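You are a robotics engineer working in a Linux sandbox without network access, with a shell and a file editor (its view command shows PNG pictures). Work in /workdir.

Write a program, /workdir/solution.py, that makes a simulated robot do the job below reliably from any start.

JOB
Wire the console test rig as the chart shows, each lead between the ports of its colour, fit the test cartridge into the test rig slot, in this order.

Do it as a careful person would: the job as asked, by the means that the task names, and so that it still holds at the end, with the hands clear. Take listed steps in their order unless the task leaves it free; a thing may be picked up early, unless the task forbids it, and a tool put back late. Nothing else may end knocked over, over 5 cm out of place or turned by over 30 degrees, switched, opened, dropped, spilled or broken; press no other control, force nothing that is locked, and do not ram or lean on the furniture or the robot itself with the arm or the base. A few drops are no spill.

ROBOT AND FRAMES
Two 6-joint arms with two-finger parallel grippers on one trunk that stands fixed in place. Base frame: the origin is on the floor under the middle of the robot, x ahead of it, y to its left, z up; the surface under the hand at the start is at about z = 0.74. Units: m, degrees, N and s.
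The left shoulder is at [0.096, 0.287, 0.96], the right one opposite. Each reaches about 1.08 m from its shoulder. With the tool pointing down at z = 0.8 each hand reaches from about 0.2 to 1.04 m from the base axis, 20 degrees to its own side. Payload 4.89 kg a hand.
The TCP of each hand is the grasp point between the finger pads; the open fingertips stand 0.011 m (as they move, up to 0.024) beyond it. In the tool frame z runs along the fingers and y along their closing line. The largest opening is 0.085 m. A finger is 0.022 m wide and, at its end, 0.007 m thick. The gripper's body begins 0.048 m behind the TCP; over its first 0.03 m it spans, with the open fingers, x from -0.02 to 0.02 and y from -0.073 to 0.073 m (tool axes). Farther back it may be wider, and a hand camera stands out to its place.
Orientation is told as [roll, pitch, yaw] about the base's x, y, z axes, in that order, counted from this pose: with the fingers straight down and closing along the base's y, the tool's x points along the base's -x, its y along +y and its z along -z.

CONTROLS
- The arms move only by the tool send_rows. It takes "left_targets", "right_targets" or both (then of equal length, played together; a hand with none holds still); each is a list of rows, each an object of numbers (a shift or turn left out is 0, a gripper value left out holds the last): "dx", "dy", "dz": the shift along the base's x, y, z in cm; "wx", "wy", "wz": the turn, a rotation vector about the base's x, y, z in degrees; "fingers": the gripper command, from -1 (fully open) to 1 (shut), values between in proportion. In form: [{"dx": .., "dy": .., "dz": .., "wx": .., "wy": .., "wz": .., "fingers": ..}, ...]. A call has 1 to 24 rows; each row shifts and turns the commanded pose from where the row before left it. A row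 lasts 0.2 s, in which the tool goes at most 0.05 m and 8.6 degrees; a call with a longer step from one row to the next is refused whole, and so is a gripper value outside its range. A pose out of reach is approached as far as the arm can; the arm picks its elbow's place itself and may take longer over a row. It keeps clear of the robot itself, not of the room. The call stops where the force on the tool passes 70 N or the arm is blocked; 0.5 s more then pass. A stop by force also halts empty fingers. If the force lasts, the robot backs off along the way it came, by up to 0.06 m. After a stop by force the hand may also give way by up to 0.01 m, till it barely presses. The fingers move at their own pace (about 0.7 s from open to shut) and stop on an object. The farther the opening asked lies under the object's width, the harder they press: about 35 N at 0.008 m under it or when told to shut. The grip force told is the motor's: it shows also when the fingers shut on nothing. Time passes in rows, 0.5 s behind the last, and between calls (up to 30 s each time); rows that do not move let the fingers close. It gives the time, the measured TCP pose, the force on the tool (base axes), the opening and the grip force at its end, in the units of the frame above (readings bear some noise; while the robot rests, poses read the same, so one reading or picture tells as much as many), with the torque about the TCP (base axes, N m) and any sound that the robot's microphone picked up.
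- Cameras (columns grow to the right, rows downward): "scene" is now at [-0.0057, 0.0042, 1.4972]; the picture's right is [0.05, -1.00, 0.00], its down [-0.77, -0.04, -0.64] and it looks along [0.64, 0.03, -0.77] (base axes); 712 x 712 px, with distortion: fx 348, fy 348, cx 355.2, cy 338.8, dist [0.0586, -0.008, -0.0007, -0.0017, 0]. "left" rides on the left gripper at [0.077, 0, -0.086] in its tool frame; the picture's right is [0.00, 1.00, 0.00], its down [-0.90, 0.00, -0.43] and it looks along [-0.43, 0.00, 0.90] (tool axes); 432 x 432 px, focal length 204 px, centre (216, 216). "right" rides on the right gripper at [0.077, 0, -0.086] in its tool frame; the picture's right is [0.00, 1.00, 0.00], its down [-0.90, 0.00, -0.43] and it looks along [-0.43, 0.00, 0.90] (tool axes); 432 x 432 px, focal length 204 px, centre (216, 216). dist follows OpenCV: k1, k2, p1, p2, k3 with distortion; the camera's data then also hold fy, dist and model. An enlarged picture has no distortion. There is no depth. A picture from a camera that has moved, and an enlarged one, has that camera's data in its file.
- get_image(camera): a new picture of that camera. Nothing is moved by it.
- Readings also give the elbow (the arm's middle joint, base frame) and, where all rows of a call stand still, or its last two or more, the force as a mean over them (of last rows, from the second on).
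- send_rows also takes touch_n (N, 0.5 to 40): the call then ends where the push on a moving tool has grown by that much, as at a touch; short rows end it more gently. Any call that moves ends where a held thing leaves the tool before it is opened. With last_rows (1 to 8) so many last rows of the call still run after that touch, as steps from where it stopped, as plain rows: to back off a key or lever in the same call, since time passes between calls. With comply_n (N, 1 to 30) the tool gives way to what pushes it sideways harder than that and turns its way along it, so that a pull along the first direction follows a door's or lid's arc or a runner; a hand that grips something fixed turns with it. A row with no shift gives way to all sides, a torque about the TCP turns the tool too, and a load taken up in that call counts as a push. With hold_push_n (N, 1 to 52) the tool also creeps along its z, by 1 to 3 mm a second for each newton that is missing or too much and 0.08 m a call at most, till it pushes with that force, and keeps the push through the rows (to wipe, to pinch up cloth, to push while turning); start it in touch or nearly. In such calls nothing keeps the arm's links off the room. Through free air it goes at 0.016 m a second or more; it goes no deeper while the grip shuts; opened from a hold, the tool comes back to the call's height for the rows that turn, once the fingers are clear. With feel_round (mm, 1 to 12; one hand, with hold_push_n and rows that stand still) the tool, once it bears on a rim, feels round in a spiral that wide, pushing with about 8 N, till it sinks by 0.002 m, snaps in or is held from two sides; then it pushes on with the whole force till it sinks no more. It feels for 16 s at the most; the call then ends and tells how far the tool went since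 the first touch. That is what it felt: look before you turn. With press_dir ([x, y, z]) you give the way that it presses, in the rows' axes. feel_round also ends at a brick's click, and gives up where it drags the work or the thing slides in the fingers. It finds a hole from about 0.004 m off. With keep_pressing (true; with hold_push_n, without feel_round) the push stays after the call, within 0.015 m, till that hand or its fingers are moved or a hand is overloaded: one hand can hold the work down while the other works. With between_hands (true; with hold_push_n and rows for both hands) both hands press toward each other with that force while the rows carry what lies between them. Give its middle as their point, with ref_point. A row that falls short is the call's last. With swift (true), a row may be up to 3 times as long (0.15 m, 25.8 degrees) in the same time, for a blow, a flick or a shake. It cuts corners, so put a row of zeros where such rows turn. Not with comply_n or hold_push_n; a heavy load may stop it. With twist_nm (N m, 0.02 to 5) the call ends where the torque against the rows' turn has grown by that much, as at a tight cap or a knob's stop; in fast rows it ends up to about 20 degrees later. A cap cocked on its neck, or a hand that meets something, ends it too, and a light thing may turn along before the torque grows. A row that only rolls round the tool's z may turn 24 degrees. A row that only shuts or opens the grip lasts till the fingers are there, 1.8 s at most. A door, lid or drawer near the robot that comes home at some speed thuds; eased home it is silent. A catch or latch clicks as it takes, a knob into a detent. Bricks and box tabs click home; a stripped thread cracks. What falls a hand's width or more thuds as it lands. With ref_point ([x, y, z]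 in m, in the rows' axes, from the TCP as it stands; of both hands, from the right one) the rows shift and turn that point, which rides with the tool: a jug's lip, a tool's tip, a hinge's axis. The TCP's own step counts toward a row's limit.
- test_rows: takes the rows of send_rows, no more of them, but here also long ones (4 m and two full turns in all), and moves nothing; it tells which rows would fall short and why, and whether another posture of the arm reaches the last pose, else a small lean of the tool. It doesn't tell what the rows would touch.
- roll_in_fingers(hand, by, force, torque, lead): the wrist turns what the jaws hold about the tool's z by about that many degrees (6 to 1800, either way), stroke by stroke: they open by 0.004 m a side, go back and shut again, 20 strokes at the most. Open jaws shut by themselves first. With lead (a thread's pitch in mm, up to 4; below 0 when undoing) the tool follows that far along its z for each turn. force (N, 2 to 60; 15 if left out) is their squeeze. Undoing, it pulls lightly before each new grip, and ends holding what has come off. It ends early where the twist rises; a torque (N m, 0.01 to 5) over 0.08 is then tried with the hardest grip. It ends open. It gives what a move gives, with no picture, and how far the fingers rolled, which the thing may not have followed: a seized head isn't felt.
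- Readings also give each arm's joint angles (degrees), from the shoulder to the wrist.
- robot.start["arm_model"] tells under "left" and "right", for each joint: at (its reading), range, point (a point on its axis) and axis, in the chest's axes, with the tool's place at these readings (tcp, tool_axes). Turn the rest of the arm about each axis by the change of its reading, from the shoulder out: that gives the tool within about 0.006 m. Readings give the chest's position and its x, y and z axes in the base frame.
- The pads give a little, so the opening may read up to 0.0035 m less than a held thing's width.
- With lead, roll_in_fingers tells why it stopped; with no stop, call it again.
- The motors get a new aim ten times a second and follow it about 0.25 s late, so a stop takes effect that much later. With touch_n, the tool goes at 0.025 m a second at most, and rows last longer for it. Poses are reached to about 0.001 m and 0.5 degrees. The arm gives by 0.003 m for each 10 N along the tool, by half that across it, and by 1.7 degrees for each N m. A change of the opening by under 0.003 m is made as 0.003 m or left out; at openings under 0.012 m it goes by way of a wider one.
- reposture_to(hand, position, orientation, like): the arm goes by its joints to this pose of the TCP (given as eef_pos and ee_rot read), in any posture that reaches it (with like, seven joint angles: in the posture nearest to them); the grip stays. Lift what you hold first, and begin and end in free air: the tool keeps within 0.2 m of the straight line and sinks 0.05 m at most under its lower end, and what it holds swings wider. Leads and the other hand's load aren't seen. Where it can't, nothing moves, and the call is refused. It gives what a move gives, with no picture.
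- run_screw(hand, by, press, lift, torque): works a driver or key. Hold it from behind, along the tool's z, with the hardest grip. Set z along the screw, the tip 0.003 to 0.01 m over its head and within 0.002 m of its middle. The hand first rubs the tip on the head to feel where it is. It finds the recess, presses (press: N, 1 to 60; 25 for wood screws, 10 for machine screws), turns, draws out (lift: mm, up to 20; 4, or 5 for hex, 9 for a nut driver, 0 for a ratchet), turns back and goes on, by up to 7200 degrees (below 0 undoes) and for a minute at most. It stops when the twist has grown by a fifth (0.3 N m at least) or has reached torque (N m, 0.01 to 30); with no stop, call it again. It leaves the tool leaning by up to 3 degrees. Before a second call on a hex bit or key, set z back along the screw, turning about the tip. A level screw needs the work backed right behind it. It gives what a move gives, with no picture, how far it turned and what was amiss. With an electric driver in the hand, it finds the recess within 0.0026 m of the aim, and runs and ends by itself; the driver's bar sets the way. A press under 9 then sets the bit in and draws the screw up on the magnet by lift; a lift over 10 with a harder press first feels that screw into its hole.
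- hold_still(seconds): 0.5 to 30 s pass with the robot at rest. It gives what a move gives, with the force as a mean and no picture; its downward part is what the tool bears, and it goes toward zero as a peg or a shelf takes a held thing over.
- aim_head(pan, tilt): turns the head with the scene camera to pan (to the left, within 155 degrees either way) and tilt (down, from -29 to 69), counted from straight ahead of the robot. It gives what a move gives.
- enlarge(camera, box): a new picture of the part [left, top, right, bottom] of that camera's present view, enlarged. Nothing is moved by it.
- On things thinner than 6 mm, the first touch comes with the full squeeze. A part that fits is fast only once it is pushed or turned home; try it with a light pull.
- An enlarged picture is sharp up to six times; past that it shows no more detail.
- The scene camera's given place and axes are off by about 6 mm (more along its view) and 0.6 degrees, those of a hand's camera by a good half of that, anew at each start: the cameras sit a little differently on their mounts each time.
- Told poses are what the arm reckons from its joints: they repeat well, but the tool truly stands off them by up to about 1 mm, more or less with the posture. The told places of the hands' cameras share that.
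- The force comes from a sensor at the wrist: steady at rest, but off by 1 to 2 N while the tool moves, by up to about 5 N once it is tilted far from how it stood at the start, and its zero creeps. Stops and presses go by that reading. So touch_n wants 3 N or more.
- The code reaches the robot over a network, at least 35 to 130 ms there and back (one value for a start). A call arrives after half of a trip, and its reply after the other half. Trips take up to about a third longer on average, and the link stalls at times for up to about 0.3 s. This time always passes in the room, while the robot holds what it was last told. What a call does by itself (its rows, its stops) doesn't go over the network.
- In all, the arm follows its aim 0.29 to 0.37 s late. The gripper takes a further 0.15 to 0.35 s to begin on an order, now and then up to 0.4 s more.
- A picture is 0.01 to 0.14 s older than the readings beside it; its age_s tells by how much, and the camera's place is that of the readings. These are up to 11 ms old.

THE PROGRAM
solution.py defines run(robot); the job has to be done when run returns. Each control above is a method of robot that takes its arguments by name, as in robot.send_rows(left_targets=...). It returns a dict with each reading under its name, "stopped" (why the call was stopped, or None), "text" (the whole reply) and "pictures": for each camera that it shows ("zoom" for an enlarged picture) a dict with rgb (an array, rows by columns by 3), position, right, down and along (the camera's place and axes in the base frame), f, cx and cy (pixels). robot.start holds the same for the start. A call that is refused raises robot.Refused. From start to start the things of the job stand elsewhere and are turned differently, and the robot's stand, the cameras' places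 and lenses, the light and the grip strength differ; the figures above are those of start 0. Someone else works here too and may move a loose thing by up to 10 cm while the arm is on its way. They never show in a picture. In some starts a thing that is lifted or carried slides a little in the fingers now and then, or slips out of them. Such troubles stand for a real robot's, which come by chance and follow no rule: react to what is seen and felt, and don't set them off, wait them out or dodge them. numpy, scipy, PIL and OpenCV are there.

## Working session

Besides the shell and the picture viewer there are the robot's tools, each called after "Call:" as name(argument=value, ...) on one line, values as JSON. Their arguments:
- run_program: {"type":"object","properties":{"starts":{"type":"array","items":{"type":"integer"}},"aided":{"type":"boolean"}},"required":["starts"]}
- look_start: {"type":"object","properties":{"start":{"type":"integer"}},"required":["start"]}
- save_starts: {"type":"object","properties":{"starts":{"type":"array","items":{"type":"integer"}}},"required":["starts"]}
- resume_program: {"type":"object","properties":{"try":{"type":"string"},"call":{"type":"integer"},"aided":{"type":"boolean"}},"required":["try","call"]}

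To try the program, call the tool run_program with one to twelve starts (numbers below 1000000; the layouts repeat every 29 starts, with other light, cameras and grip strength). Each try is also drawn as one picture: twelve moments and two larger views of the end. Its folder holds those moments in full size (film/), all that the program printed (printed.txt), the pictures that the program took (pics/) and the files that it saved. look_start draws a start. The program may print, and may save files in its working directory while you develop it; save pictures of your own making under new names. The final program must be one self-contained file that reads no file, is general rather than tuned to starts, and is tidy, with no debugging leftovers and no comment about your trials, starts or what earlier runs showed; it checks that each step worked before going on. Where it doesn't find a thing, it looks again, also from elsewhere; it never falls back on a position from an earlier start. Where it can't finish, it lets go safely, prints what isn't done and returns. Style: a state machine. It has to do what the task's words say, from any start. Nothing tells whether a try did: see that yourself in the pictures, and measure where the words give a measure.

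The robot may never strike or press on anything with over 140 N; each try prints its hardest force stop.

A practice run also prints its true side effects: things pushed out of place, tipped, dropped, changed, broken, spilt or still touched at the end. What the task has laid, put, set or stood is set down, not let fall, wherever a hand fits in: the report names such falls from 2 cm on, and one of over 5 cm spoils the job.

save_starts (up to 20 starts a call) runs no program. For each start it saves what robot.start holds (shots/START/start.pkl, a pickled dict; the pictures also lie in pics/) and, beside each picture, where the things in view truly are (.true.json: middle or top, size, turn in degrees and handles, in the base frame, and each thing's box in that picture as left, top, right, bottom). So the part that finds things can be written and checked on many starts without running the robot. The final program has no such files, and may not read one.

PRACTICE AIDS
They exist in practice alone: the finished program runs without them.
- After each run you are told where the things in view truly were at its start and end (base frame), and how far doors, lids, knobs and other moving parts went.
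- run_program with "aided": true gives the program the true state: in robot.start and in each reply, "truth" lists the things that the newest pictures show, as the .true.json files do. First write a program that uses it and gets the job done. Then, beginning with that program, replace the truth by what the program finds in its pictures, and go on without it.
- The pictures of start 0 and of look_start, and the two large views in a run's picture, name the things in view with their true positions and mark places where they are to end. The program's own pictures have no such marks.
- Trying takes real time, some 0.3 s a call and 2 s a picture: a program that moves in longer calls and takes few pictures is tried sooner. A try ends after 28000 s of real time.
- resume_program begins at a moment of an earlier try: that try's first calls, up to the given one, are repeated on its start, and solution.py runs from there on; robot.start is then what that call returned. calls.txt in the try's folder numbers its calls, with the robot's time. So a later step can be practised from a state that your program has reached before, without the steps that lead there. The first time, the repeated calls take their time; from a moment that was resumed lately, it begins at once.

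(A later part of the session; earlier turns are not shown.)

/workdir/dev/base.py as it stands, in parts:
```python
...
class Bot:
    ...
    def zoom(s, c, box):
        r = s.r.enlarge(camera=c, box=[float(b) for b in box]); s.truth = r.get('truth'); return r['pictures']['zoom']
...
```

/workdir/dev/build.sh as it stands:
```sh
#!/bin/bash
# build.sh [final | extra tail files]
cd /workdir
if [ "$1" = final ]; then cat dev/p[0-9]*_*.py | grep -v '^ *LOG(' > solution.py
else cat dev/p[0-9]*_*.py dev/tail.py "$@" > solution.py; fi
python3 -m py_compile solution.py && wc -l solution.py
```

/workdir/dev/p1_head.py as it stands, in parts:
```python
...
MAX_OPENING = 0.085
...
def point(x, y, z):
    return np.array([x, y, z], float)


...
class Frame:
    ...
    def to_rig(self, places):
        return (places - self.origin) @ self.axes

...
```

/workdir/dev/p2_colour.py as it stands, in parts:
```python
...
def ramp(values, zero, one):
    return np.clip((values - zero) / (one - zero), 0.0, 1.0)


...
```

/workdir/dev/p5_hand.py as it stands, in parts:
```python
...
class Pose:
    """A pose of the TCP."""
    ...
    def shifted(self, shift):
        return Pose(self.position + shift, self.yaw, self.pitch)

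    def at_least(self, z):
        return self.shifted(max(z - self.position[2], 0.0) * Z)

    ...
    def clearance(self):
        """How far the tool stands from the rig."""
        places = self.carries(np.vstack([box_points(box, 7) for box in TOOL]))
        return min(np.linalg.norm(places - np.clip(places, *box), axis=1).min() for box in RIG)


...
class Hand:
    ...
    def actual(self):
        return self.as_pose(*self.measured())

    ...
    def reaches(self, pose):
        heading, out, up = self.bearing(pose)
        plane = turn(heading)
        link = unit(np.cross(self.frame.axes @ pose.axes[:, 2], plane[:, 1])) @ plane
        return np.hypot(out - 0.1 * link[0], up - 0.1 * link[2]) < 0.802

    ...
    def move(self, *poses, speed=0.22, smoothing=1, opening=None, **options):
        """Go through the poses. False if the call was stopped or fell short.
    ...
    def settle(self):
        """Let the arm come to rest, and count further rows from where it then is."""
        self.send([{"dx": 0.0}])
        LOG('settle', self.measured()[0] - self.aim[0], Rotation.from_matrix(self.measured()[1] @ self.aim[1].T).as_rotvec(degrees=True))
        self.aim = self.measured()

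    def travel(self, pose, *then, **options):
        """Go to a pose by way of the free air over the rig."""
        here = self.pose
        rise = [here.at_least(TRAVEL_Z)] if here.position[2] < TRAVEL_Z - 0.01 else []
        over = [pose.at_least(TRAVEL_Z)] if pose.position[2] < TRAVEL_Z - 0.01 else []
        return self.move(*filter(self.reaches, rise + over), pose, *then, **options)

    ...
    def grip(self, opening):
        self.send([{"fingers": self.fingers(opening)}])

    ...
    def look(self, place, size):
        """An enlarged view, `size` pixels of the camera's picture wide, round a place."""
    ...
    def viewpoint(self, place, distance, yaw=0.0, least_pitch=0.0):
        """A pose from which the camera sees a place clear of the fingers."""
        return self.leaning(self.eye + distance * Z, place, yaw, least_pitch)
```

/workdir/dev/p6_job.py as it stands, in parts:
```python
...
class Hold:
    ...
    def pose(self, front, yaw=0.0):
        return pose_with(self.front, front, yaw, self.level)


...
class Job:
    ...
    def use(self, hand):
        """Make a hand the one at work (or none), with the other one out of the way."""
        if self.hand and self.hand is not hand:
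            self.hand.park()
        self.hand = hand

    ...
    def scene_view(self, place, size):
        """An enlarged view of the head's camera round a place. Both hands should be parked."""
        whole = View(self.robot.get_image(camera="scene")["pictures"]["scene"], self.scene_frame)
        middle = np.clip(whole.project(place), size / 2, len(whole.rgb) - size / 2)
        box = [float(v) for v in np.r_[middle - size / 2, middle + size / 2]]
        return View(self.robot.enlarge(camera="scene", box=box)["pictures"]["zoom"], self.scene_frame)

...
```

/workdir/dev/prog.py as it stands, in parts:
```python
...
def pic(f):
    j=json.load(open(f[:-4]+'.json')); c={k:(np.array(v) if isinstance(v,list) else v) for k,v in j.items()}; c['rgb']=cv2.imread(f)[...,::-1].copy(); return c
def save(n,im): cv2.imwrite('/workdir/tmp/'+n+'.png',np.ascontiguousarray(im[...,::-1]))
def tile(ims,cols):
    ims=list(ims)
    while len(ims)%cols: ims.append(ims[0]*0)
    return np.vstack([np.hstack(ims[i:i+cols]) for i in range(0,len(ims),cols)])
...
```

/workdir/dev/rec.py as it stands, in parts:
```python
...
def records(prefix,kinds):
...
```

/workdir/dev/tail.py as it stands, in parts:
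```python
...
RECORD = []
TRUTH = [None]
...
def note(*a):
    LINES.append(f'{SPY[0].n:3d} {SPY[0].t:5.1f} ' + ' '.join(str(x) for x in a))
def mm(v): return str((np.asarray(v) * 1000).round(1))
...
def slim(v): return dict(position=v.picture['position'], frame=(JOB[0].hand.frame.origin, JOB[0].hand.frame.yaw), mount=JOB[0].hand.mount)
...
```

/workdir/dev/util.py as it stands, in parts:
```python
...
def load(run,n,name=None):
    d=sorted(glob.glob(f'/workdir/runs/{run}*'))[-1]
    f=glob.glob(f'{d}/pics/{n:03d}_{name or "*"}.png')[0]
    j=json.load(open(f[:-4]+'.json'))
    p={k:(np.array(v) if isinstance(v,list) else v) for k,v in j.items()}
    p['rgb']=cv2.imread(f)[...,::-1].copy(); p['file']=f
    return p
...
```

View /workdir/tmp/a.png

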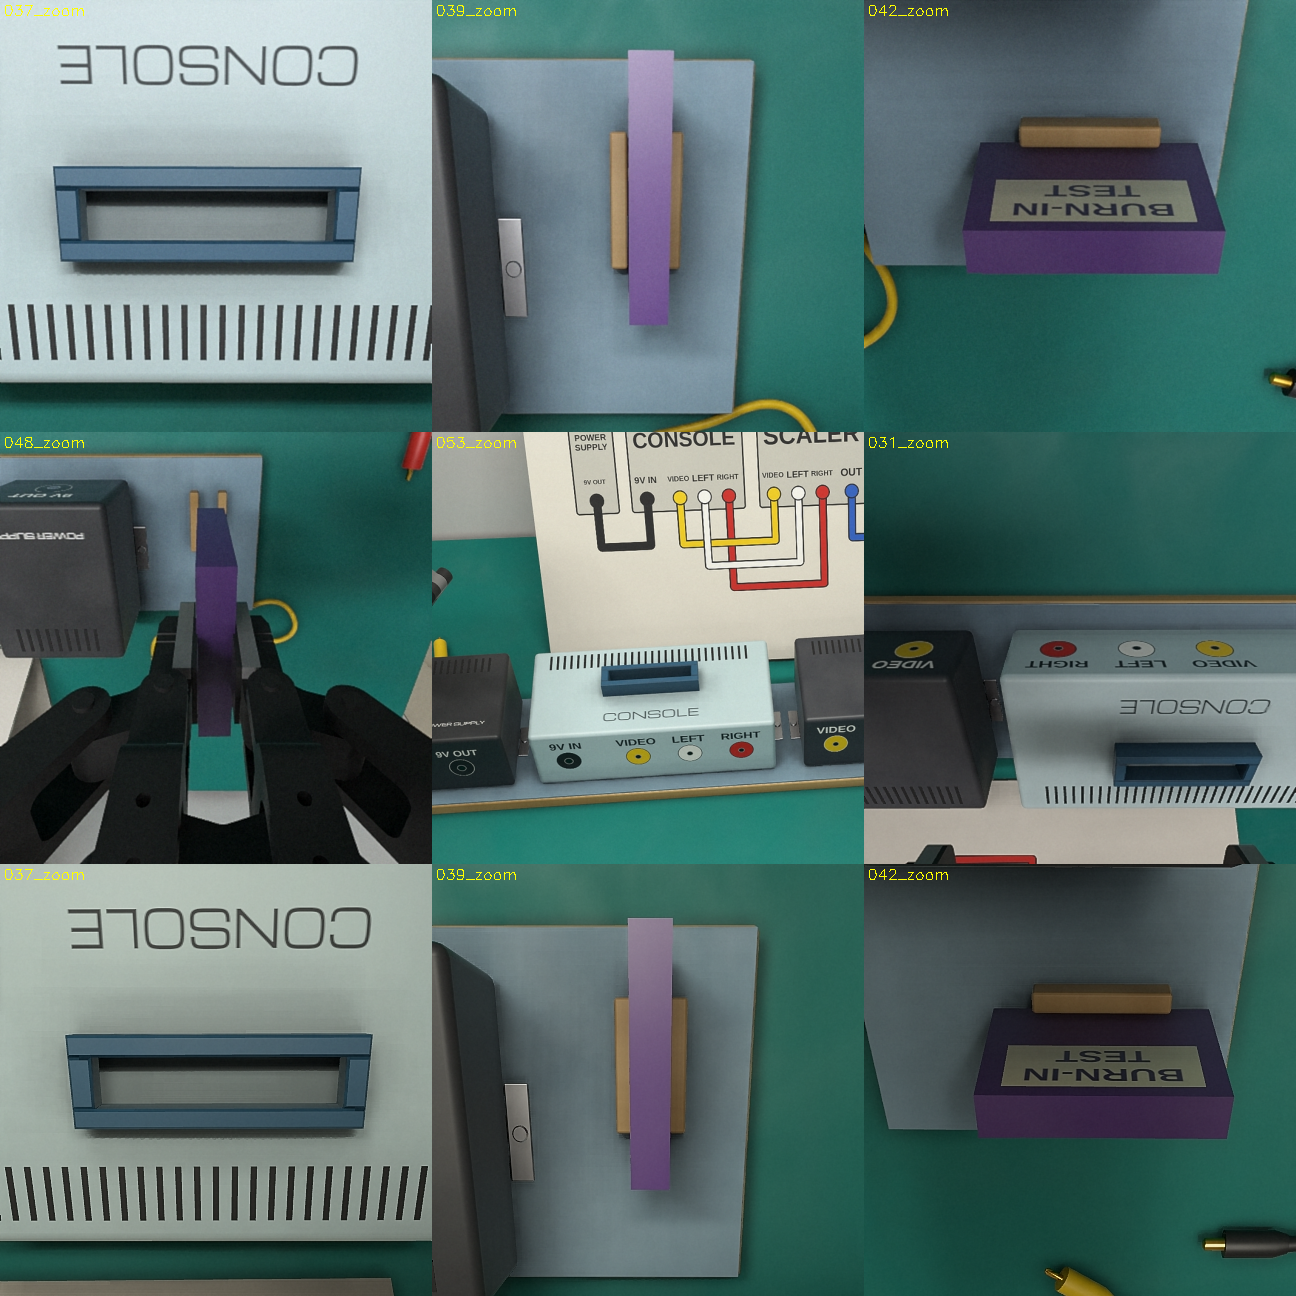

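```bash
cd /workdir
cat > dev/t5.py <<'E'
from prog import *
fs=[]
for r in sorted(glob.glob('/workdir/runs/013_start*')):
    z=sorted(glob.glob(r+'/pics/*zoom.png'))
    fs+=z[11:15]
ims=[]
for f in fs:
    rgb=pic(f)['rgb']; r,g,b=cv2.GaussianBlur(rgb.astype(np.float32),(0,0),.7).transpose(2,0,1); t=r+g+b+10
    p=ramp(np.minimum(r-g,(b-g)/1.3)/t,0.015,0.045)*ramp((b-r)/t,-0.08,-0.02)
    ims+=[cv2.resize(np.hstack([rgb,np.dstack([p*255]*3).astype(np.uint8)]),None,fx=.42,fy=.42,interpolation=cv2.INTER_AREA)]
save('a',tile(ims,4))
E
cd dev; python3 t5.py; python3 - <<'E'
import json,glob
for s in (0,3):
    j=json.load(open(f'/workdir/shots/{s}/pics/000_scene.true.json'))
    for t in (j if isinstance(j,list) else j.get('things',j)):
        if 'plug' not in t['name'] and 'lead' not in t['name']: print(t)
E
```

```text
{'name': 'test cartridge', 'centre': [0.818, 0.417, 0.785], 'size': [0.07, 0.012, 0.062], 'yaw': -1.0, 'tilt': 0, 'foot_top_z': [0.754, 0.816], 'box': [228, 261, 243, 292]}
{'name': 'test cartridge', 'centre': [0.641, 0.339, 0.785], 'size': [0.07, 0.012, 0.062], 'yaw': 1.0, 'tilt': 0, 'foot_top_z': [0.754, 0.816], 'box': [225, 298, 239, 328]}
```

View /workdir/tmp/a.png

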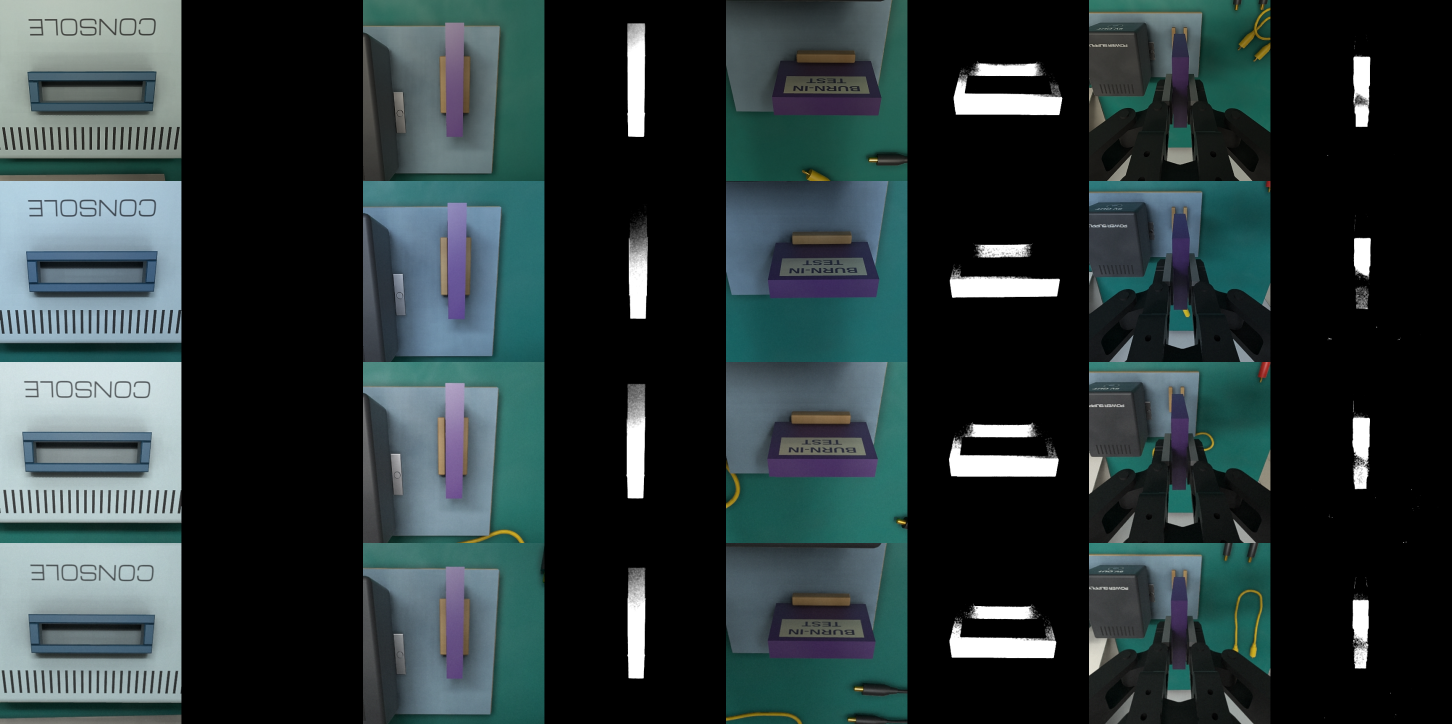

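```bash
cd /workdir; cat > dev/x3.py <<'E'

def thing(hand, name):
    for t in TRUTH[0] or []:
        if name in t['name']: return hand.frame.to_rig(np.array(t['centre'])), t.get('yaw', 0) - hand.frame.yaw, t.get('tilt')
class Trial(Job):
    def spot_leads(s): pass
    def calibrate(s):
        both = s.hands; s.hands = both[:1]; r = super().calibrate(); s.hands = both; return r
    def views(s, place, tag, which):
        h = s.hand
        for yaw, pitch in which:
            p = h.viewpoint(place, 0.22, yaw, pitch)
            if not h.reaches(p) or p.clearance() < 0.02: note('skip', yaw); continue
            h.travel(p, opening=MAX_OPENING); v = h.look(place, 150)
            RECORD.append(dict(kind=tag, view=slim(v), truth=thing(h, 'cartridge')))
        note(tag, thing(h, 'cartridge'))
    def choose_lead(s):
        s.use(s.hands[0]); h = s.hand
        rng = np.random.default_rng(int(abs(s.robot.start['left_eef_pos'][0] * 1e4 + s.robot.start['right_eef_pos'][1] * 1e5)))
        C, S = point(0.030, 0.3935, 0.785), point(0.0555, 0.131, 0.830)
        s.views(C, 'held', ((0, 0), (90, 35)))
        c = thing(h, 'cartridge')[0]
        g = Pose(point(c[0], c[1], 0.816 + 0.003))
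        h.travel(g.shifted(0.04 * Z), g, speed=0.2, opening=0.04); h.settle(); h.grip(0.0)
        over = Pose(point(S[0], S[1], 0.819 + 0.09), -90)
        up = Pose(g.position + 0.09 * Z, -90)
        ok = h.move(g.shifted(0.09 * Z), speed=0.08) and h.move(up) and h.move(over, speed=0.1)
        h.look(h.pose.position - 0.01 * Z, 260); r = thing(h, 'cartridge')
        note('CARRY', ok, h.width, 'in hand', r and mm((r[0] - h.actual.position) @ h.actual.axes), r and r[1:])
        if h.width > 0.008:
            at = Pose(point(0.045, rng.uniform(0.14, 0.40), 0.909), -90)
            h.move(at, speed=0.1)
            h.move(at.shifted(-0.05 * Y), speed=0.1, opening=0.02)
        h.move(h.pose.at_least(0.98))
        s.use(None); s.scene_view(point(0.03, 0.27, 0.78), 150); s.use(h)
        r = thing(h, 'cartridge')
        s.views(r[0], 'fallen', ((0, 0), (-90, 35), (0, 35), (90, 35), (150, 30)))
        return None
E
dev/build.sh dev/x3.py
```

```text
1231 solution.py
```

Call:
run_program(starts=[1,2,3,4,5,6,8,9,10,11,13,14], aided=true)

```text
start 1: the program ran to its end; ended at 72 s after 42 calls; force stops 0; side effects: none; picture: runs/014_start1/film.png
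truly, at the start (base frame, m): patch lead middle [0.447, 0.495, 0.743]; power plug middle [0.543, 0.497, 0.746], turned -101.0 degrees; power plug middle [0.535, 0.456, 0.746], turned -101.0 degrees; patch lead middle [0.506, 0.551, 0.743]; phono plug middle [0.598, 0.572, 0.746], turned -90.0 degrees; phono plug middle [0.598, 0.53, 0.746], turned -90.0 degrees; patch lead middle [0.759, 0.477, 0.743]; phono plug middle [0.821, 0.549, 0.746], turned -54.0 degrees; phono plug middle [0.846, 0.516, 0.746], turned -54.0 degrees; patch lead middle [0.557, -0.486, 0.743]; phono plug middle [0.651, -0.506, 0.746], turned -114.0 degrees; phono plug middle [0.634, -0.544, 0.746], turned -114.0 degrees; patch lead middle [0.436, -0.583, 0.743]; monitor plug middle [0.53, -0.557, 0.746], turned -86.0 degrees; monitor plug middle [0.533, -0.599, 0.746], turned -86.0 degrees; test cartridge middle [0.627, 0.387, 0.785], turned -2.0 degrees
truly, at the end (base frame, m): patch lead middle [0.447, 0.495, 0.743]; power plug middle [0.543, 0.497, 0.746], turned -101.0 degrees; power plug middle [0.535, 0.456, 0.746], turned -101.0 degrees; patch lead middle [0.506, 0.551, 0.743]; phono plug middle [0.598, 0.572, 0.746], turned -90.0 degrees; phono plug middle [0.598, 0.53, 0.746], turned -90.0 degrees; patch lead middle [0.759, 0.477, 0.743]; phono plug middle [0.846, 0.516, 0.746], turned -54.0 degrees; patch lead middle [0.557, -0.486, 0.743]; phono plug middle [0.651, -0.506, 0.746], turned -114.0 degrees; phono plug middle [0.634, -0.544, 0.746], turned -114.0 degrees; patch lead middle [0.436, -0.583, 0.743]; monitor plug middle [0.53, -0.557, 0.746], turned -86.0 degrees; monitor plug middle [0.533, -0.599, 0.746], turned -86.0 degrees; test cartridge middle [0.635, 0.146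, 0.861], turned -91.0 degrees; test rig slot middle [0.644, 0.124, 0.823], turned -92.0 degrees
{'survey': 1, 'find_plug': 0, 'take_plug': 0, 'push_plug': 0, 'put_down': 0, 'recover': 0, 'unplug': 0}

start 2: the program ran to its end; ended at 67 s after 42 calls; force stops 0; side effects: none; picture: runs/014_start2/film.png
truly, at the start (base frame, m): patch lead middle [0.597, 0.512, 0.743]; power plug middle [0.688, 0.541, 0.746], turned -85.0 degrees; power plug middle [0.692, 0.499, 0.746], turned -85.0 degrees; patch lead middle [0.606, 0.604, 0.743]; phono plug middle [0.698, 0.628, 0.746], turned -88.0 degrees; phono plug middle [0.7, 0.586, 0.746], turned -88.0 degrees; patch lead middle [0.896, 0.516, 0.743]; phono plug middle [0.991, 0.516, 0.746], turned -103.0 degrees; phono plug middle [0.982, 0.475, 0.746], turned -103.0 degrees; patch lead middle [0.551, -0.465, 0.743]; phono plug middle [0.644, -0.442, 0.746], turned -88.0 degrees; phono plug middle [0.645, -0.483, 0.746], turned -88.0 degrees; patch lead middle [0.713, -0.468, 0.743]; monitor plug middle [0.807, -0.444, 0.746], turned -118.0 degrees; monitor plug middle [0.787, -0.481, 0.746], turned -118.0 degrees; test cartridge middle [0.733, 0.428, 0.785], turned 0.0 degrees
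truly, at the end (base frame, m): patch lead middle [0.597, 0.512, 0.743]; power plug middle [0.688, 0.541, 0.746], turned -85.0 degrees; power plug middle [0.692, 0.499, 0.746], turned -85.0 degrees; patch lead middle [0.606, 0.604, 0.743]; phono plug middle [0.698, 0.628, 0.746], turned -88.0 degrees; phono plug middle [0.7, 0.586, 0.746], turned -88.0 degrees; patch lead middle [0.896, 0.516, 0.743]; phono plug middle [0.991, 0.516, 0.746], turned -103.0 degrees; phono plug middle [0.982, 0.475, 0.746], turned -103.0 degrees; patch lead middle [0.551, -0.465, 0.743]; phono plug middle [0.644, -0.442, 0.746], turned -88.0 degrees; phono plug middle [0.645, -0.483, 0.746], turned -88.0 degrees; patch lead middle [0.713, -0.468, 0.743]; monitor plug middle [0.807, -0.444, 0.746], turned -118.0 degrees; monitor plug middle [0.787, -0.481, 0.746], turned -118.0 degrees; test cartridge middle [0.747, 0.239, 0.854], turned -90.0 degrees
{'survey': 1, 'find_plug': 0, 'take_plug': 0, 'push_plug': 0, 'put_down': 0, 'recover': 0, 'unplug': 0}

start 3: the program ran to its end; ended at 73 s after 42 calls; force stops 0; side effects: none; picture: runs/014_start3/film.png
truly, at the start (base frame, m): patch lead middle [0.438, 0.438, 0.743]; power plug middle [0.534, 0.436, 0.746], turned -104.0 degrees; power plug middle [0.524, 0.395, 0.746], turned -104.0 degrees; patch lead middle [0.497, 0.507, 0.743]; phono plug middle [0.59, 0.526, 0.746], turned -92.0 degrees; phono plug middle [0.589, 0.484, 0.746], turned -92.0 degrees; patch lead middle [0.742, 0.358, 0.746]; phono plug middle [0.793, 0.338, 0.746], turned -79.0 degrees; phono plug middle [0.8, 0.297, 0.746], turned -79.0 degrees; patch lead middle [0.485, -0.556, 0.743]; phono plug middle [0.575, -0.524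, 0.746], turned -83.0 degrees; phono plug middle [0.58, -0.566, 0.746], turned -83.0 degrees; patch lead middle [0.628, -0.609, 0.743]; monitor plug middle [0.704, -0.548, 0.746], turned -64.0 degrees; monitor plug middle [0.723, -0.586, 0.746], turned -64.0 degrees; test cartridge middle [0.641, 0.339, 0.785], turned 1.0 degrees
truly, at the end (base frame, m): patch lead middle [0.438, 0.438, 0.743]; power plug middle [0.534, 0.436, 0.746], turned -104.0 degrees; power plug middle [0.524, 0.395, 0.746], turned -104.0 degrees; patch lead middle [0.497, 0.507, 0.743]; phono plug middle [0.59, 0.526, 0.746], turned -92.0 degrees; phono plug middle [0.589, 0.484, 0.746], turned -92.0 degrees; patch lead middle [0.742, 0.358, 0.746]; phono plug middle [0.793, 0.338, 0.746], turned -79.0 degrees; phono plug middle [0.8, 0.297, 0.746], turned -79.0 degrees; patch lead middle [0.485, -0.556, 0.743]; phono plug middle [0.575, -0.524, 0.746], turned -83.0 degrees; phono plug middle [0.58, -0.566, 0.746], turned -83.0 degrees; patch lead middle [0.628, -0.609, 0.743]; monitor plug middle [0.704, -0.548, 0.746], turned -64.0 degrees; monitor plug middle [0.723, -0.586, 0.746], turned -64.0 degrees; test cartridge middle [0.656, 0.333, 0.794], turned -97.0 degrees
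{'survey': 1, 'find_plug': 0, 'take_plug': 0, 'push_plug': 0, 'put_down': 0, 'recover': 0, 'unplug': 0}

start 4: the program ran to its end; ended at 69 s after 40 calls; force stops 0; side effects: none; picture: runs/014_start4/film.png
truly, at the start (base frame, m): patch lead middle [0.668, 0.413, 0.743]; power plug middle [0.761, 0.421, 0.746], turned -99.0 degrees; power plug middle [0.761, 0.394, 0.746], turned -90.0 degrees; patch lead middle [0.663, 0.501, 0.743]; phono plug middle [0.755, 0.523, 0.746], turned -90.0 degrees; phono plug middle [0.756, 0.481, 0.746], turned -90.0 degrees; patch lead middle [0.77, 0.467, 0.743]; phono plug middle [0.863, 0.489, 0.746], turned -89.0 degrees; phono plug middle [0.863, 0.447, 0.746], turned -89.0 degrees; patch lead middle [0.597, -0.584, 0.743]; phono plug middle [0.674, -0.528, 0.746], turned -67.0 degrees; phono plug middle [0.691, -0.567, 0.746], turned -67.0 degrees; patch lead middle [0.725, -0.596, 0.743]; monitor plug middle [0.826, -0.592, 0.746], turned -114.0 degrees; monitor plug middle [0.809, -0.63, 0.746], turned -114.0 degrees; test cartridge middle [0.778, 0.315, 0.785], turned 2.0 degrees
truly, at the end (base frame, m): patch lead middle [0.668, 0.413, 0.743]; power plug middle [0.761, 0.421, 0.746], turned -99.0 degrees; power plug middle [0.761, 0.394, 0.746], turned -90.0 degrees; patch lead middle [0.663, 0.501, 0.743]; phono plug middle [0.755, 0.523, 0.746], turned -90.0 degrees; phono plug middle [0.756, 0.481, 0.746], turned -90.0 degrees; patch lead middle [0.77, 0.467, 0.743]; phono plug middle [0.863, 0.489, 0.746], turned -89.0 degrees; phono plug middle [0.863, 0.447, 0.746], turned -88.0 degrees; patch lead middle [0.597, -0.584, 0.743]; phono plug middle [0.674, -0.528, 0.746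], turned -67.0 degrees; phono plug middle [0.691, -0.567, 0.746], turned -67.0 degrees; patch lead middle [0.725, -0.596, 0.743]; monitor plug middle [0.826, -0.592, 0.746], turned -114.0 degrees; monitor plug middle [0.809, -0.63, 0.746], turned -114.0 degrees; test cartridge middle [0.857, 0.399, 0.746], turned 108.0 degrees
{'survey': 1, 'find_plug': 0, 'take_plug': 0, 'push_plug': 0, 'put_down': 0, 'recover': 0, 'unplug': 0}

start 5: the program ran to its end; ended at 73 s after 42 calls; force stops 0; side effects: none; picture: runs/014_start5/film.png
truly, at the start (base frame, m): patch lead middle [0.498, 0.421, 0.743]; power plug middle [0.566, 0.489, 0.746], turned -58.0 degrees; power plug middle [0.588, 0.453, 0.746], turned -58.0 degrees; patch lead middle [0.456, 0.551, 0.743]; phono plug middle [0.548, 0.572, 0.746], turned -90.0 degrees; phono plug middle [0.548, 0.53, 0.746], turned -90.0 degrees; patch lead middle [0.671, 0.418, 0.743]; phono plug middle [0.753, 0.437, 0.746], turned -71.0 degrees; phono plug middle [0.767, 0.398, 0.746], turned -71.0 degrees; patch lead middle [0.402, -0.518, 0.743]; phono plug middle [0.491, -0.484, 0.746], turned -82.0 degrees; phono plug middle [0.498, -0.529, 0.747], turned -83.0 degrees; patch lead middle [0.54, -0.535, 0.743]; monitor plug middle [0.636, -0.519, 0.746], turned -92.0 degrees; monitor plug middle [0.634, -0.561, 0.746], turned -92.0 degrees; test cartridge middle [0.587, 0.363, 0.785], turned 0.0 degrees
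truly, at the end (base frame, m): patch lead middle [0.496, 0.425, 0.743]; power plug middle [0.566, 0.489, 0.746], turned -58.0 degrees; power plug middle [0.573, 0.474, 0.746], turned -45.0 degrees; patch lead middle [0.456, 0.551, 0.743]; phono plug middle [0.548, 0.572, 0.746], turned -90.0 degrees; phono plug middle [0.548, 0.53, 0.746], turned -90.0 degrees; patch lead middle [0.671, 0.418, 0.743]; phono plug middle [0.753, 0.437, 0.746], turned -71.0 degrees; phono plug middle [0.767, 0.398, 0.746], turned -71.0 degrees; patch lead middle [0.402, -0.518, 0.743]; phono plug middle [0.491, -0.484, 0.746], turned -82.0 degrees; phono plug middle [0.498, -0.529, 0.747], turned -83.0 degrees; patch lead middle [0.54, -0.535, 0.743]; monitor plug middle [0.636, -0.519, 0.746], turned -92.0 degrees; monitor plug middle [0.634, -0.561, 0.746], turned -92.0 degrees; test cartridge middle [0.622, 0.486, 0.748], turned 85.0 degrees
{'survey': 1, 'find_plug': 0, 'take_plug': 0, 'push_plug': 0, 'put_down': 0, 'recover': 0, 'unplug': 0}

start 6: the program ran to its end; ended at 69 s after 42 calls; force stops 0; side effects: none; picture: runs/014_start6/film.png
truly, at the start (base frame, m): patch lead middle [0.49, 0.317, 0.743]; power plug middle [0.56, 0.382, 0.746], turned -60.0 degrees; power plug middle [0.581, 0.346, 0.746], turned -60.0 degrees; patch lead middle [0.415, 0.434, 0.743]; phono plug middle [0.504, 0.466, 0.746], turned -83.0 degrees; phono plug middle [0.509, 0.425, 0.746], turned -83.0 degrees; patch lead middle [0.78, 0.326, 0.743]; phono plug middle [0.874, 0.34, 0.746], turned -94.0 degrees; phono plug middle [0.871, 0.299, 0.746], turned -94.0 degrees; patch lead middle [0.557, -0.647, 0.743]; phono plug middle [0.633, -0.642, 0.746],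 turned -71.0 degrees; phono plug middle [0.647, -0.681, 0.746], turned -71.0 degrees; patch lead middle [0.413, -0.657, 0.742]; monitor plug middle [0.51, -0.652, 0.746], turned -99.0 degrees; monitor plug middle [0.504, -0.694, 0.746], turned -99.0 degrees; test cartridge middle [0.647, 0.269, 0.785], turned -3.0 degrees
truly, at the end (base frame, m): patch lead middle [0.49, 0.317, 0.743]; power plug middle [0.56, 0.382, 0.746], turned -60.0 degrees; power plug middle [0.581, 0.346, 0.746], turned -60.0 degrees; patch lead middle [0.415, 0.434, 0.743]; phono plug middle [0.504, 0.466, 0.746], turned -83.0 degrees; phono plug middle [0.509, 0.425, 0.746], turned -83.0 degrees; patch lead middle [0.78, 0.326, 0.743]; phono plug middle [0.874, 0.34, 0.746], turned -94.0 degrees; phono plug middle [0.871, 0.299, 0.746], turned -94.0 degrees; patch lead middle [0.557, -0.647, 0.743]; phono plug middle [0.633, -0.642, 0.746], turned -71.0 degrees; phono plug middle [0.647, -0.681, 0.746], turned -71.0 degrees; patch lead middle [0.413, -0.657, 0.742]; monitor plug middle [0.51, -0.652, 0.746], turned -99.0 degrees; monitor plug middle [0.504, -0.694, 0.746], turned -99.0 degrees; test cartridge middle [0.525, -0.002, 0.746], turned -58.0 degrees
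{'survey': 1, 'find_plug': 0, 'take_plug': 0, 'push_plug': 0, 'put_down': 0, 'recover': 0, 'unplug': 0}

start 8: the program ran to its end; ended at 70 s after 42 calls; force stops 0; side effects: none; picture: runs/014_start8/film.png
truly, at the start (base frame, m): patch lead middle [0.562, 0.526, 0.743]; power plug middle [0.653, 0.556, 0.746], turned -85.0 degrees; power plug middle [0.657, 0.514, 0.746], turned -85.0 degrees; patch lead middle [0.459, 0.616, 0.742]; phono plug middle [0.554, 0.621, 0.746], turned -100.0 degrees; phono plug middle [0.547, 0.579, 0.746], turned -100.0 degrees; patch lead middle [0.779, 0.518, 0.743]; phono plug middle [0.859, 0.568, 0.746], turned -71.0 degrees; phono plug middle [0.874, 0.529, 0.746], turned -70.0 degrees; patch lead middle [0.686, -0.512, 0.743]; phono plug middle [0.779, -0.49, 0.746], turned -89.0 degrees; phono plug middle [0.779, -0.532, 0.746], turned -89.0 degrees; patch lead middle [0.615, -0.485, 0.745]; monitor plug middle [0.712, -0.471, 0.746], turned -94.0 degrees; monitor plug middle [0.709, -0.513, 0.746], turned -96.0 degrees; test cartridge middle [0.717, 0.424, 0.785], turned -8.0 degrees
truly, at the end (base frame, m): patch lead middle [0.562, 0.526, 0.743]; power plug middle [0.653, 0.556, 0.746], turned -85.0 degrees; power plug middle [0.657, 0.514, 0.746], turned -85.0 degrees; patch lead middle [0.459, 0.616, 0.742]; phono plug middle [0.554, 0.621, 0.746], turned -100.0 degrees; phono plug middle [0.547, 0.579, 0.746], turned -100.0 degrees; patch lead middle [0.779, 0.518, 0.743]; phono plug middle [0.859, 0.568, 0.746], turned -71.0 degrees; phono plug middle [0.874, 0.529, 0.746], turned -70.0 degrees; patch lead middle [0.686, -0.512, 0.743]; phono plug middle [0.779, -0.49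, 0.746], turned -89.0 degrees; phono plug middle [0.779, -0.532, 0.746], turned -89.0 degrees; patch lead middle [0.615, -0.485, 0.745]; monitor plug middle [0.712, -0.471, 0.746], turned -94.0 degrees; monitor plug middle [0.709, -0.513, 0.746], turned -96.0 degrees; test cartridge middle [0.582, 0.192, 0.746], turned -102.0 degrees
{'survey': 1, 'find_plug': 0, 'take_plug': 0, 'push_plug': 0, 'put_down': 0, 'recover': 0, 'unplug': 0}

start 9: the program ran to its end; ended at 73 s after 42 calls; force stops 0; side effects: none; picture: runs/014_start9/film.png
truly, at the start (base frame, m): patch lead middle [0.518, 0.452, 0.745]; power plug middle [0.608, 0.483, 0.746], turned -86.0 degrees; power plug middle [0.611, 0.441, 0.746], turned -86.0 degrees; patch lead middle [0.444, 0.469, 0.743]; phono plug middle [0.539, 0.475, 0.746], turned -99.0 degrees; phono plug middle [0.533, 0.434, 0.746], turned -99.0 degrees; patch lead middle [0.791, 0.382, 0.743]; phono plug middle [0.873, 0.411, 0.746], turned -69.0 degrees; phono plug middle [0.888, 0.372, 0.746], turned -69.0 degrees; patch lead middle [0.527, -0.549, 0.743]; phono plug middle [0.622, -0.538, 0.746], turned -96.0 degrees; phono plug middle [0.617, -0.58, 0.746], turned -97.0 degrees; patch lead middle [0.587, -0.578, 0.744]; monitor plug middle [0.685, -0.586, 0.746], turned -108.0 degrees; monitor plug middle [0.672, -0.626, 0.746], turned -107.0 degrees; test cartridge middle [0.663, 0.334, 0.785], turned -6.0 degrees
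truly, at the end (base frame, m): patch lead middle [0.518, 0.452, 0.745]; power plug middle [0.608, 0.483, 0.746], turned -86.0 degrees; power plug middle [0.611, 0.441, 0.746], turned -86.0 degrees; patch lead middle [0.444, 0.469, 0.743]; phono plug middle [0.539, 0.475, 0.746], turned -99.0 degrees; phono plug middle [0.533, 0.434, 0.746], turned -99.0 degrees; patch lead middle [0.791, 0.382, 0.743]; phono plug middle [0.873, 0.411, 0.746], turned -69.0 degrees; phono plug middle [0.888, 0.372, 0.746], turned -69.0 degrees; patch lead middle [0.527, -0.549, 0.743]; phono plug middle [0.622, -0.538, 0.746], turned -96.0 degrees; phono plug middle [0.617, -0.58, 0.746], turned -97.0 degrees; patch lead middle [0.587, -0.578, 0.744]; monitor plug middle [0.685, -0.586, 0.746], turned -108.0 degrees; monitor plug middle [0.672, -0.626, 0.746], turned -107.0 degrees; test cartridge middle [0.665, 0.193, 0.85], turned -96.0 degrees
{'survey': 1, 'find_plug': 0, 'take_plug': 0, 'push_plug': 0, 'put_down': 0, 'recover': 0, 'unplug': 0}

start 10: the program ran to its end; ended at 68 s after 42 calls; force stops 0; side effects: none; picture: runs/014_start10/film.png
truly, at the start (base frame, m): patch lead middle [0.603, 0.562, 0.743]; power plug middle [0.694, 0.596, 0.746], turned -87.0 degrees; power plug middle [0.696, 0.554, 0.746], turned -87.0 degrees; patch lead middle [0.45, 0.624, 0.743]; phono plug middle [0.545, 0.62, 0.746], turned -105.0 degrees; phono plug middle [0.534, 0.579, 0.746], turned -105.0 degrees; patch lead middle [0.759, 0.451, 0.751]; phono plug middle [0.84, 0.499, 0.746], turned -72.0 degrees; phono plug middle [0.853, 0.459, 0.746], turned -72.0 degrees; patch lead middle [0.489, -0.434, 0.743]; phono plug middle [0.583, -0.418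, 0.746], turned -93.0 degrees; phono plug middle [0.581, -0.46, 0.746], turned -93.0 degrees; patch lead middle [0.579, -0.505, 0.743]; monitor plug middle [0.676, -0.492, 0.746], turned -95.0 degrees; monitor plug middle [0.672, -0.534, 0.746], turned -95.0 degrees; test cartridge middle [0.659, 0.431, 0.785], turned -4.0 degrees
truly, at the end (base frame, m): patch lead middle [0.603, 0.562, 0.743]; power plug middle [0.694, 0.596, 0.746], turned -87.0 degrees; power plug middle [0.696, 0.554, 0.746], turned -87.0 degrees; patch lead middle [0.45, 0.624, 0.743]; phono plug middle [0.545, 0.62, 0.746], turned -105.0 degrees; phono plug middle [0.534, 0.579, 0.746], turned -105.0 degrees; patch lead middle [0.759, 0.451, 0.751]; phono plug middle [0.84, 0.499, 0.746], turned -72.0 degrees; phono plug middle [0.853, 0.459, 0.746], turned -72.0 degrees; patch lead middle [0.489, -0.434, 0.743]; phono plug middle [0.583, -0.418, 0.746], turned -93.0 degrees; phono plug middle [0.581, -0.46, 0.746], turned -93.0 degrees; patch lead middle [0.579, -0.505, 0.743]; monitor plug middle [0.676, -0.492, 0.746], turned -95.0 degrees; monitor plug middle [0.672, -0.534, 0.746], turned -95.0 degrees; test cartridge middle [0.664, 0.286, 0.849], turned -95.0 degrees
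{'survey': 1, 'find_plug': 0, 'take_plug': 0, 'push_plug': 0, 'put_down': 0, 'recover': 0, 'unplug': 0}

start 11: the program ran to its end; ended at 67 s after 42 calls; force stops 0; side effects: none; picture: runs/014_start11/film.png
truly, at the start (base frame, m): patch lead middle [0.478, 0.557, 0.745]; power plug middle [0.559, 0.62, 0.746], turned -62.0 degrees; power plug middle [0.574, 0.555, 0.746], turned -75.0 degrees; patch lead middle [0.545, 0.613, 0.743]; phono plug middle [0.638, 0.629, 0.746], turned -94.0 degrees; phono plug middle [0.637, 0.587, 0.746], turned -91.0 degrees; patch lead middle [0.771, 0.462, 0.747]; phono plug middle [0.821, 0.459, 0.746], turned -60.0 degrees; phono plug middle [0.842, 0.423, 0.746], turned -60.0 degrees; patch lead middle [0.454, -0.459, 0.743]; phono plug middle [0.541, -0.419, 0.746], turned -75.0 degrees; phono plug middle [0.548, -0.459, 0.746], turned -80.0 degrees; patch lead middle [0.465, -0.523, 0.743]; monitor plug middle [0.561, -0.511, 0.746], turned -94.0 degrees; monitor plug middle [0.559, -0.552, 0.746], turned -95.0 degrees; test cartridge middle [0.666, 0.445, 0.785], turned -4.0 degrees
truly, at the end (base frame, m): patch lead middle [0.478, 0.557, 0.745]; power plug middle [0.559, 0.62, 0.746], turned -62.0 degrees; power plug middle [0.574, 0.555, 0.746], turned -75.0 degrees; patch lead middle [0.545, 0.613, 0.743]; phono plug middle [0.638, 0.629, 0.746], turned -94.0 degrees; phono plug middle [0.637, 0.587, 0.746], turned -91.0 degrees; patch lead middle [0.771, 0.462, 0.747]; phono plug middle [0.821, 0.459, 0.746], turned -60.0 degrees; phono plug middle [0.842, 0.423, 0.746], turned -60.0 degrees; patch lead middle [0.454, -0.459, 0.743]; phono plug middle [0.541, -0.419, 0.746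], turned -75.0 degrees; phono plug middle [0.548, -0.459, 0.746], turned -80.0 degrees; patch lead middle [0.465, -0.523, 0.743]; monitor plug middle [0.561, -0.511, 0.746], turned -94.0 degrees; monitor plug middle [0.559, -0.552, 0.746], turned -95.0 degrees; test cartridge middle [0.68, 0.44, 0.798], turned -81.0 degrees
{'survey': 1, 'find_plug': 0, 'take_plug': 0, 'push_plug': 0, 'put_down': 0, 'recover': 0, 'unplug': 0}

start 13: the program ran to its end; ended at 66 s after 42 calls; force stops 0; side effects: none; picture: runs/014_start13/film.png
truly, at the start (base frame, m): patch lead middle [0.533, 0.497, 0.743]; power plug middle [0.629, 0.501, 0.746], turned -100.0 degrees; power plug middle [0.622, 0.46, 0.746], turned -100.0 degrees; patch lead middle [0.538, 0.556, 0.743]; phono plug middle [0.631, 0.577, 0.746], turned -90.0 degrees; phono plug middle [0.631, 0.535, 0.746], turned -90.0 degrees; patch lead middle [0.799, 0.466, 0.743]; phono plug middle [0.88, 0.514, 0.746], turned -69.0 degrees; phono plug middle [0.895, 0.475, 0.746], turned -69.0 degrees; patch lead middle [0.566, -0.545, 0.743]; phono plug middle [0.655, -0.509, 0.746], turned -81.0 degrees; phono plug middle [0.661, -0.551, 0.746], turned -81.0 degrees; patch lead middle [0.642, -0.539, 0.744]; monitor plug middle [0.739, -0.514, 0.746], turned -99.0 degrees; monitor plug middle [0.733, -0.556, 0.746], turned -99.0 degrees; test cartridge middle [0.688, 0.391, 0.785], turned 2.0 degrees
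truly, at the end (base frame, m): patch lead middle [0.533, 0.497, 0.743]; power plug middle [0.629, 0.501, 0.746], turned -100.0 degrees; power plug middle [0.622, 0.46, 0.746], turned -100.0 degrees; patch lead middle [0.538, 0.556, 0.743]; phono plug middle [0.631, 0.577, 0.746], turned -90.0 degrees; phono plug middle [0.631, 0.535, 0.746], turned -90.0 degrees; patch lead middle [0.799, 0.466, 0.743]; phono plug middle [0.88, 0.514, 0.746], turned -69.0 degrees; phono plug middle [0.895, 0.475, 0.746], turned -69.0 degrees; patch lead middle [0.566, -0.545, 0.743]; phono plug middle [0.655, -0.509, 0.746], turned -81.0 degrees; phono plug middle [0.661, -0.551, 0.746], turned -81.0 degrees; patch lead middle [0.642, -0.539, 0.744]; monitor plug middle [0.739, -0.514, 0.746], turned -99.0 degrees; monitor plug middle [0.733, -0.556, 0.746], turned -99.0 degrees; test cartridge middle [0.708, 0.237, 0.849], turned -88.0 degrees
{'survey': 1, 'find_plug': 0, 'take_plug': 0, 'push_plug': 0, 'put_down': 0, 'recover': 0, 'unplug': 0}

start 14: the program ran to its end; ended at 71 s after 42 calls; force stops 0; side effects: none; picture: runs/014_start14/film.png
truly, at the start (base frame, m): patch lead middle [0.52, 0.381, 0.743]; power plug middle [0.598, 0.435, 0.746], turned -68.0 degrees; power plug middle [0.614, 0.396, 0.746], turned -68.0 degrees; patch lead middle [0.494, 0.511, 0.743]; phono plug middle [0.588, 0.526, 0.746], turned -94.0 degrees; phono plug middle [0.585, 0.484, 0.746], turned -94.0 degrees; patch lead middle [0.756, 0.505, 0.743]; phono plug middle [0.85, 0.491, 0.746], turned -111.0 degrees; phono plug middle [0.836, 0.452, 0.746], turned -111.0 degrees; patch lead middle [0.542, -0.585, 0.743]; phono plug middle [0.628, -0.542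, 0.746], turned -76.0 degrees; phono plug middle [0.638, -0.583, 0.746], turned -76.0 degrees; patch lead middle [0.64, -0.541, 0.743]; monitor plug middle [0.727, -0.586, 0.746], turned -105.0 degrees; test cartridge middle [0.619, 0.318, 0.785], turned 2.0 degrees; test rig slot middle [0.651, 0.056, 0.823], turned -88.0 degrees
truly, at the end (base frame, m): patch lead middle [0.52, 0.381, 0.743]; power plug middle [0.598, 0.435, 0.746], turned -68.0 degrees; power plug middle [0.614, 0.396, 0.746], turned -68.0 degrees; patch lead middle [0.494, 0.511, 0.743]; phono plug middle [0.588, 0.526, 0.746], turned -94.0 degrees; phono plug middle [0.585, 0.484, 0.746], turned -94.0 degrees; patch lead middle [0.756, 0.505, 0.743]; phono plug middle [0.85, 0.491, 0.746], turned -111.0 degrees; phono plug middle [0.836, 0.452, 0.746], turned -111.0 degrees; patch lead middle [0.542, -0.585, 0.743]; phono plug middle [0.628, -0.542, 0.746], turned -76.0 degrees; phono plug middle [0.638, -0.583, 0.746], turned -76.0 degrees; patch lead middle [0.64, -0.541, 0.743]; monitor plug middle [0.738, -0.546, 0.746], turned -105.0 degrees; monitor plug middle [0.727, -0.586, 0.746], turned -105.0 degrees; test cartridge middle [0.638, 0.166, 0.849], turned -89.0 degrees
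{'survey': 1, 'find_plug': 0, 'take_plug': 0, 'push_plug': 0, 'put_down': 0, 'recover': 0, 'unplug': 0}
```

```bash
cd /workdir; for d in runs/014_start*; do echo "$d $(grep -E 'CARRY|fallen|STOP|skip' $d/log.txt | sed 's/np.float64//g; s/array//g' | cut -c1-120 | tr -s ' ' | tr '\n' '|')"; done
cat > dev/t5.py <<'E'
from rec import *
R=records('014',('fallen',))
ims=[]; runs=sorted({r['run'] for r in R})
for run in runs:
    v=[r['view'].rgb for r in R if r['run']==run][:4]
    for im in v:
        im=cv2.resize(im,(180,180),interpolation=cv2.INTER_AREA); cv2.putText(im,run[9:],(2,14),0,.5,(255,255,0),1); ims.append(im)
save('a',tile(ims,8))
E
cd dev; python3 t5.py
```

```text
runs/014_start1  26 46.2 CARRY True 0.012 in hand [-1.4 -0.5 33.3] ((-89.49935339832149), 1)| 42 71.5 fallen (([0.0446, 0.1529, 0.8615]), (-89.49935339832149), 0)|
runs/014_start10  26 44.1 CARRY True 0.012 in hand [ 0.6 -0.4 41. ] ((-90.65807736345012), 0)| 42 68.2 fallen (([0.0448, 0.249 , 0.8486]), (-90.65807736345012), 4)|
runs/014_start11  26 43.2 CARRY True 0.012 in hand [ 1.3 0.8 35.3] ((-90.3793818299812), 1)| 42 67.0 fallen (([0.0444, 0.3897, 0.7978]), (-77.3793818299812), 90)|
runs/014_start13  26 43.7 CARRY True 0.0122 in hand [-0.4 -0.4 34.4] ((-90.35453202107962), 0)| 42 66.4 fallen (([0.0443, 0.2382, 0.8487]), (-90.35453202107962), 3)|
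runs/014_start14  26 46.6 CARRY True 0.012 in hand [-0.1 0.5 34.1] ((-89.59135208388739), 0)| 42 71.2 fallen (([0.0453, 0.2409, 0.8489]), (-90.59135208388739), 3)|
runs/014_start2  26 44.4 CARRY True 0.012 in hand [ 0.8 -0.8 33.7] ((-89.78458817587827), 1)| 42 67.2 fallen (([0.0441, 0.2055, 0.8541]), (-89.78458817587827), 14)|
runs/014_start3  26 47.1 CARRY True 0.012 in hand [-0.2 0.6 32.7] ((-89.2963907574038), 0)| 42 72.8 fallen (([0.0454, 0.387 , 0.7954]), (-98.2963907574038), 0)|
runs/014_start4  26 45.3 CARRY True 0.0122 in hand [ 0.2 0.3 33. ] ((-90.21566912248844), 0)| 40 68.8 skip 150| 40 68.8 fallen (([0.1115, 0.4748, 0.7464]), (105.78433087751156), 90)|
runs/014_start5  26 45.9 CARRY True 0.0122 in hand [ 0.5 -0.1 34.1] ((-89.89326344508153), 1)| 42 72.4 fallen (([0.0661, 0.518 , 0.7477]), (85.10673655491847), 90)|
runs/014_start6  26 44.7 CARRY True 0.012 in hand [-0.2 0.6 34.5] ((-90.33760710501433), 1)| 42 69.3 fallen (([-0.0787, 0.117 , 0.7459]), (-55.33760710501433), 90)|
runs/014_start8  26 45.6 CARRY True 0.012 in hand [ 1. 0.9 32.4] ((-89.86837956000278), 1)| 42 69.9 fallen (([-0.0698, 0.1438, 0.748 ]), (-93.86837956000278), 90)|
runs/014_start9  26 47.2 CARRY True 0.012 in hand [-1.8 -0.6 33.9] ((-89.92319568913919), 0)| 42 72.5 fallen (([0.045 , 0.2538, 0.8498]), (-89.92319568913919), 5)|
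```

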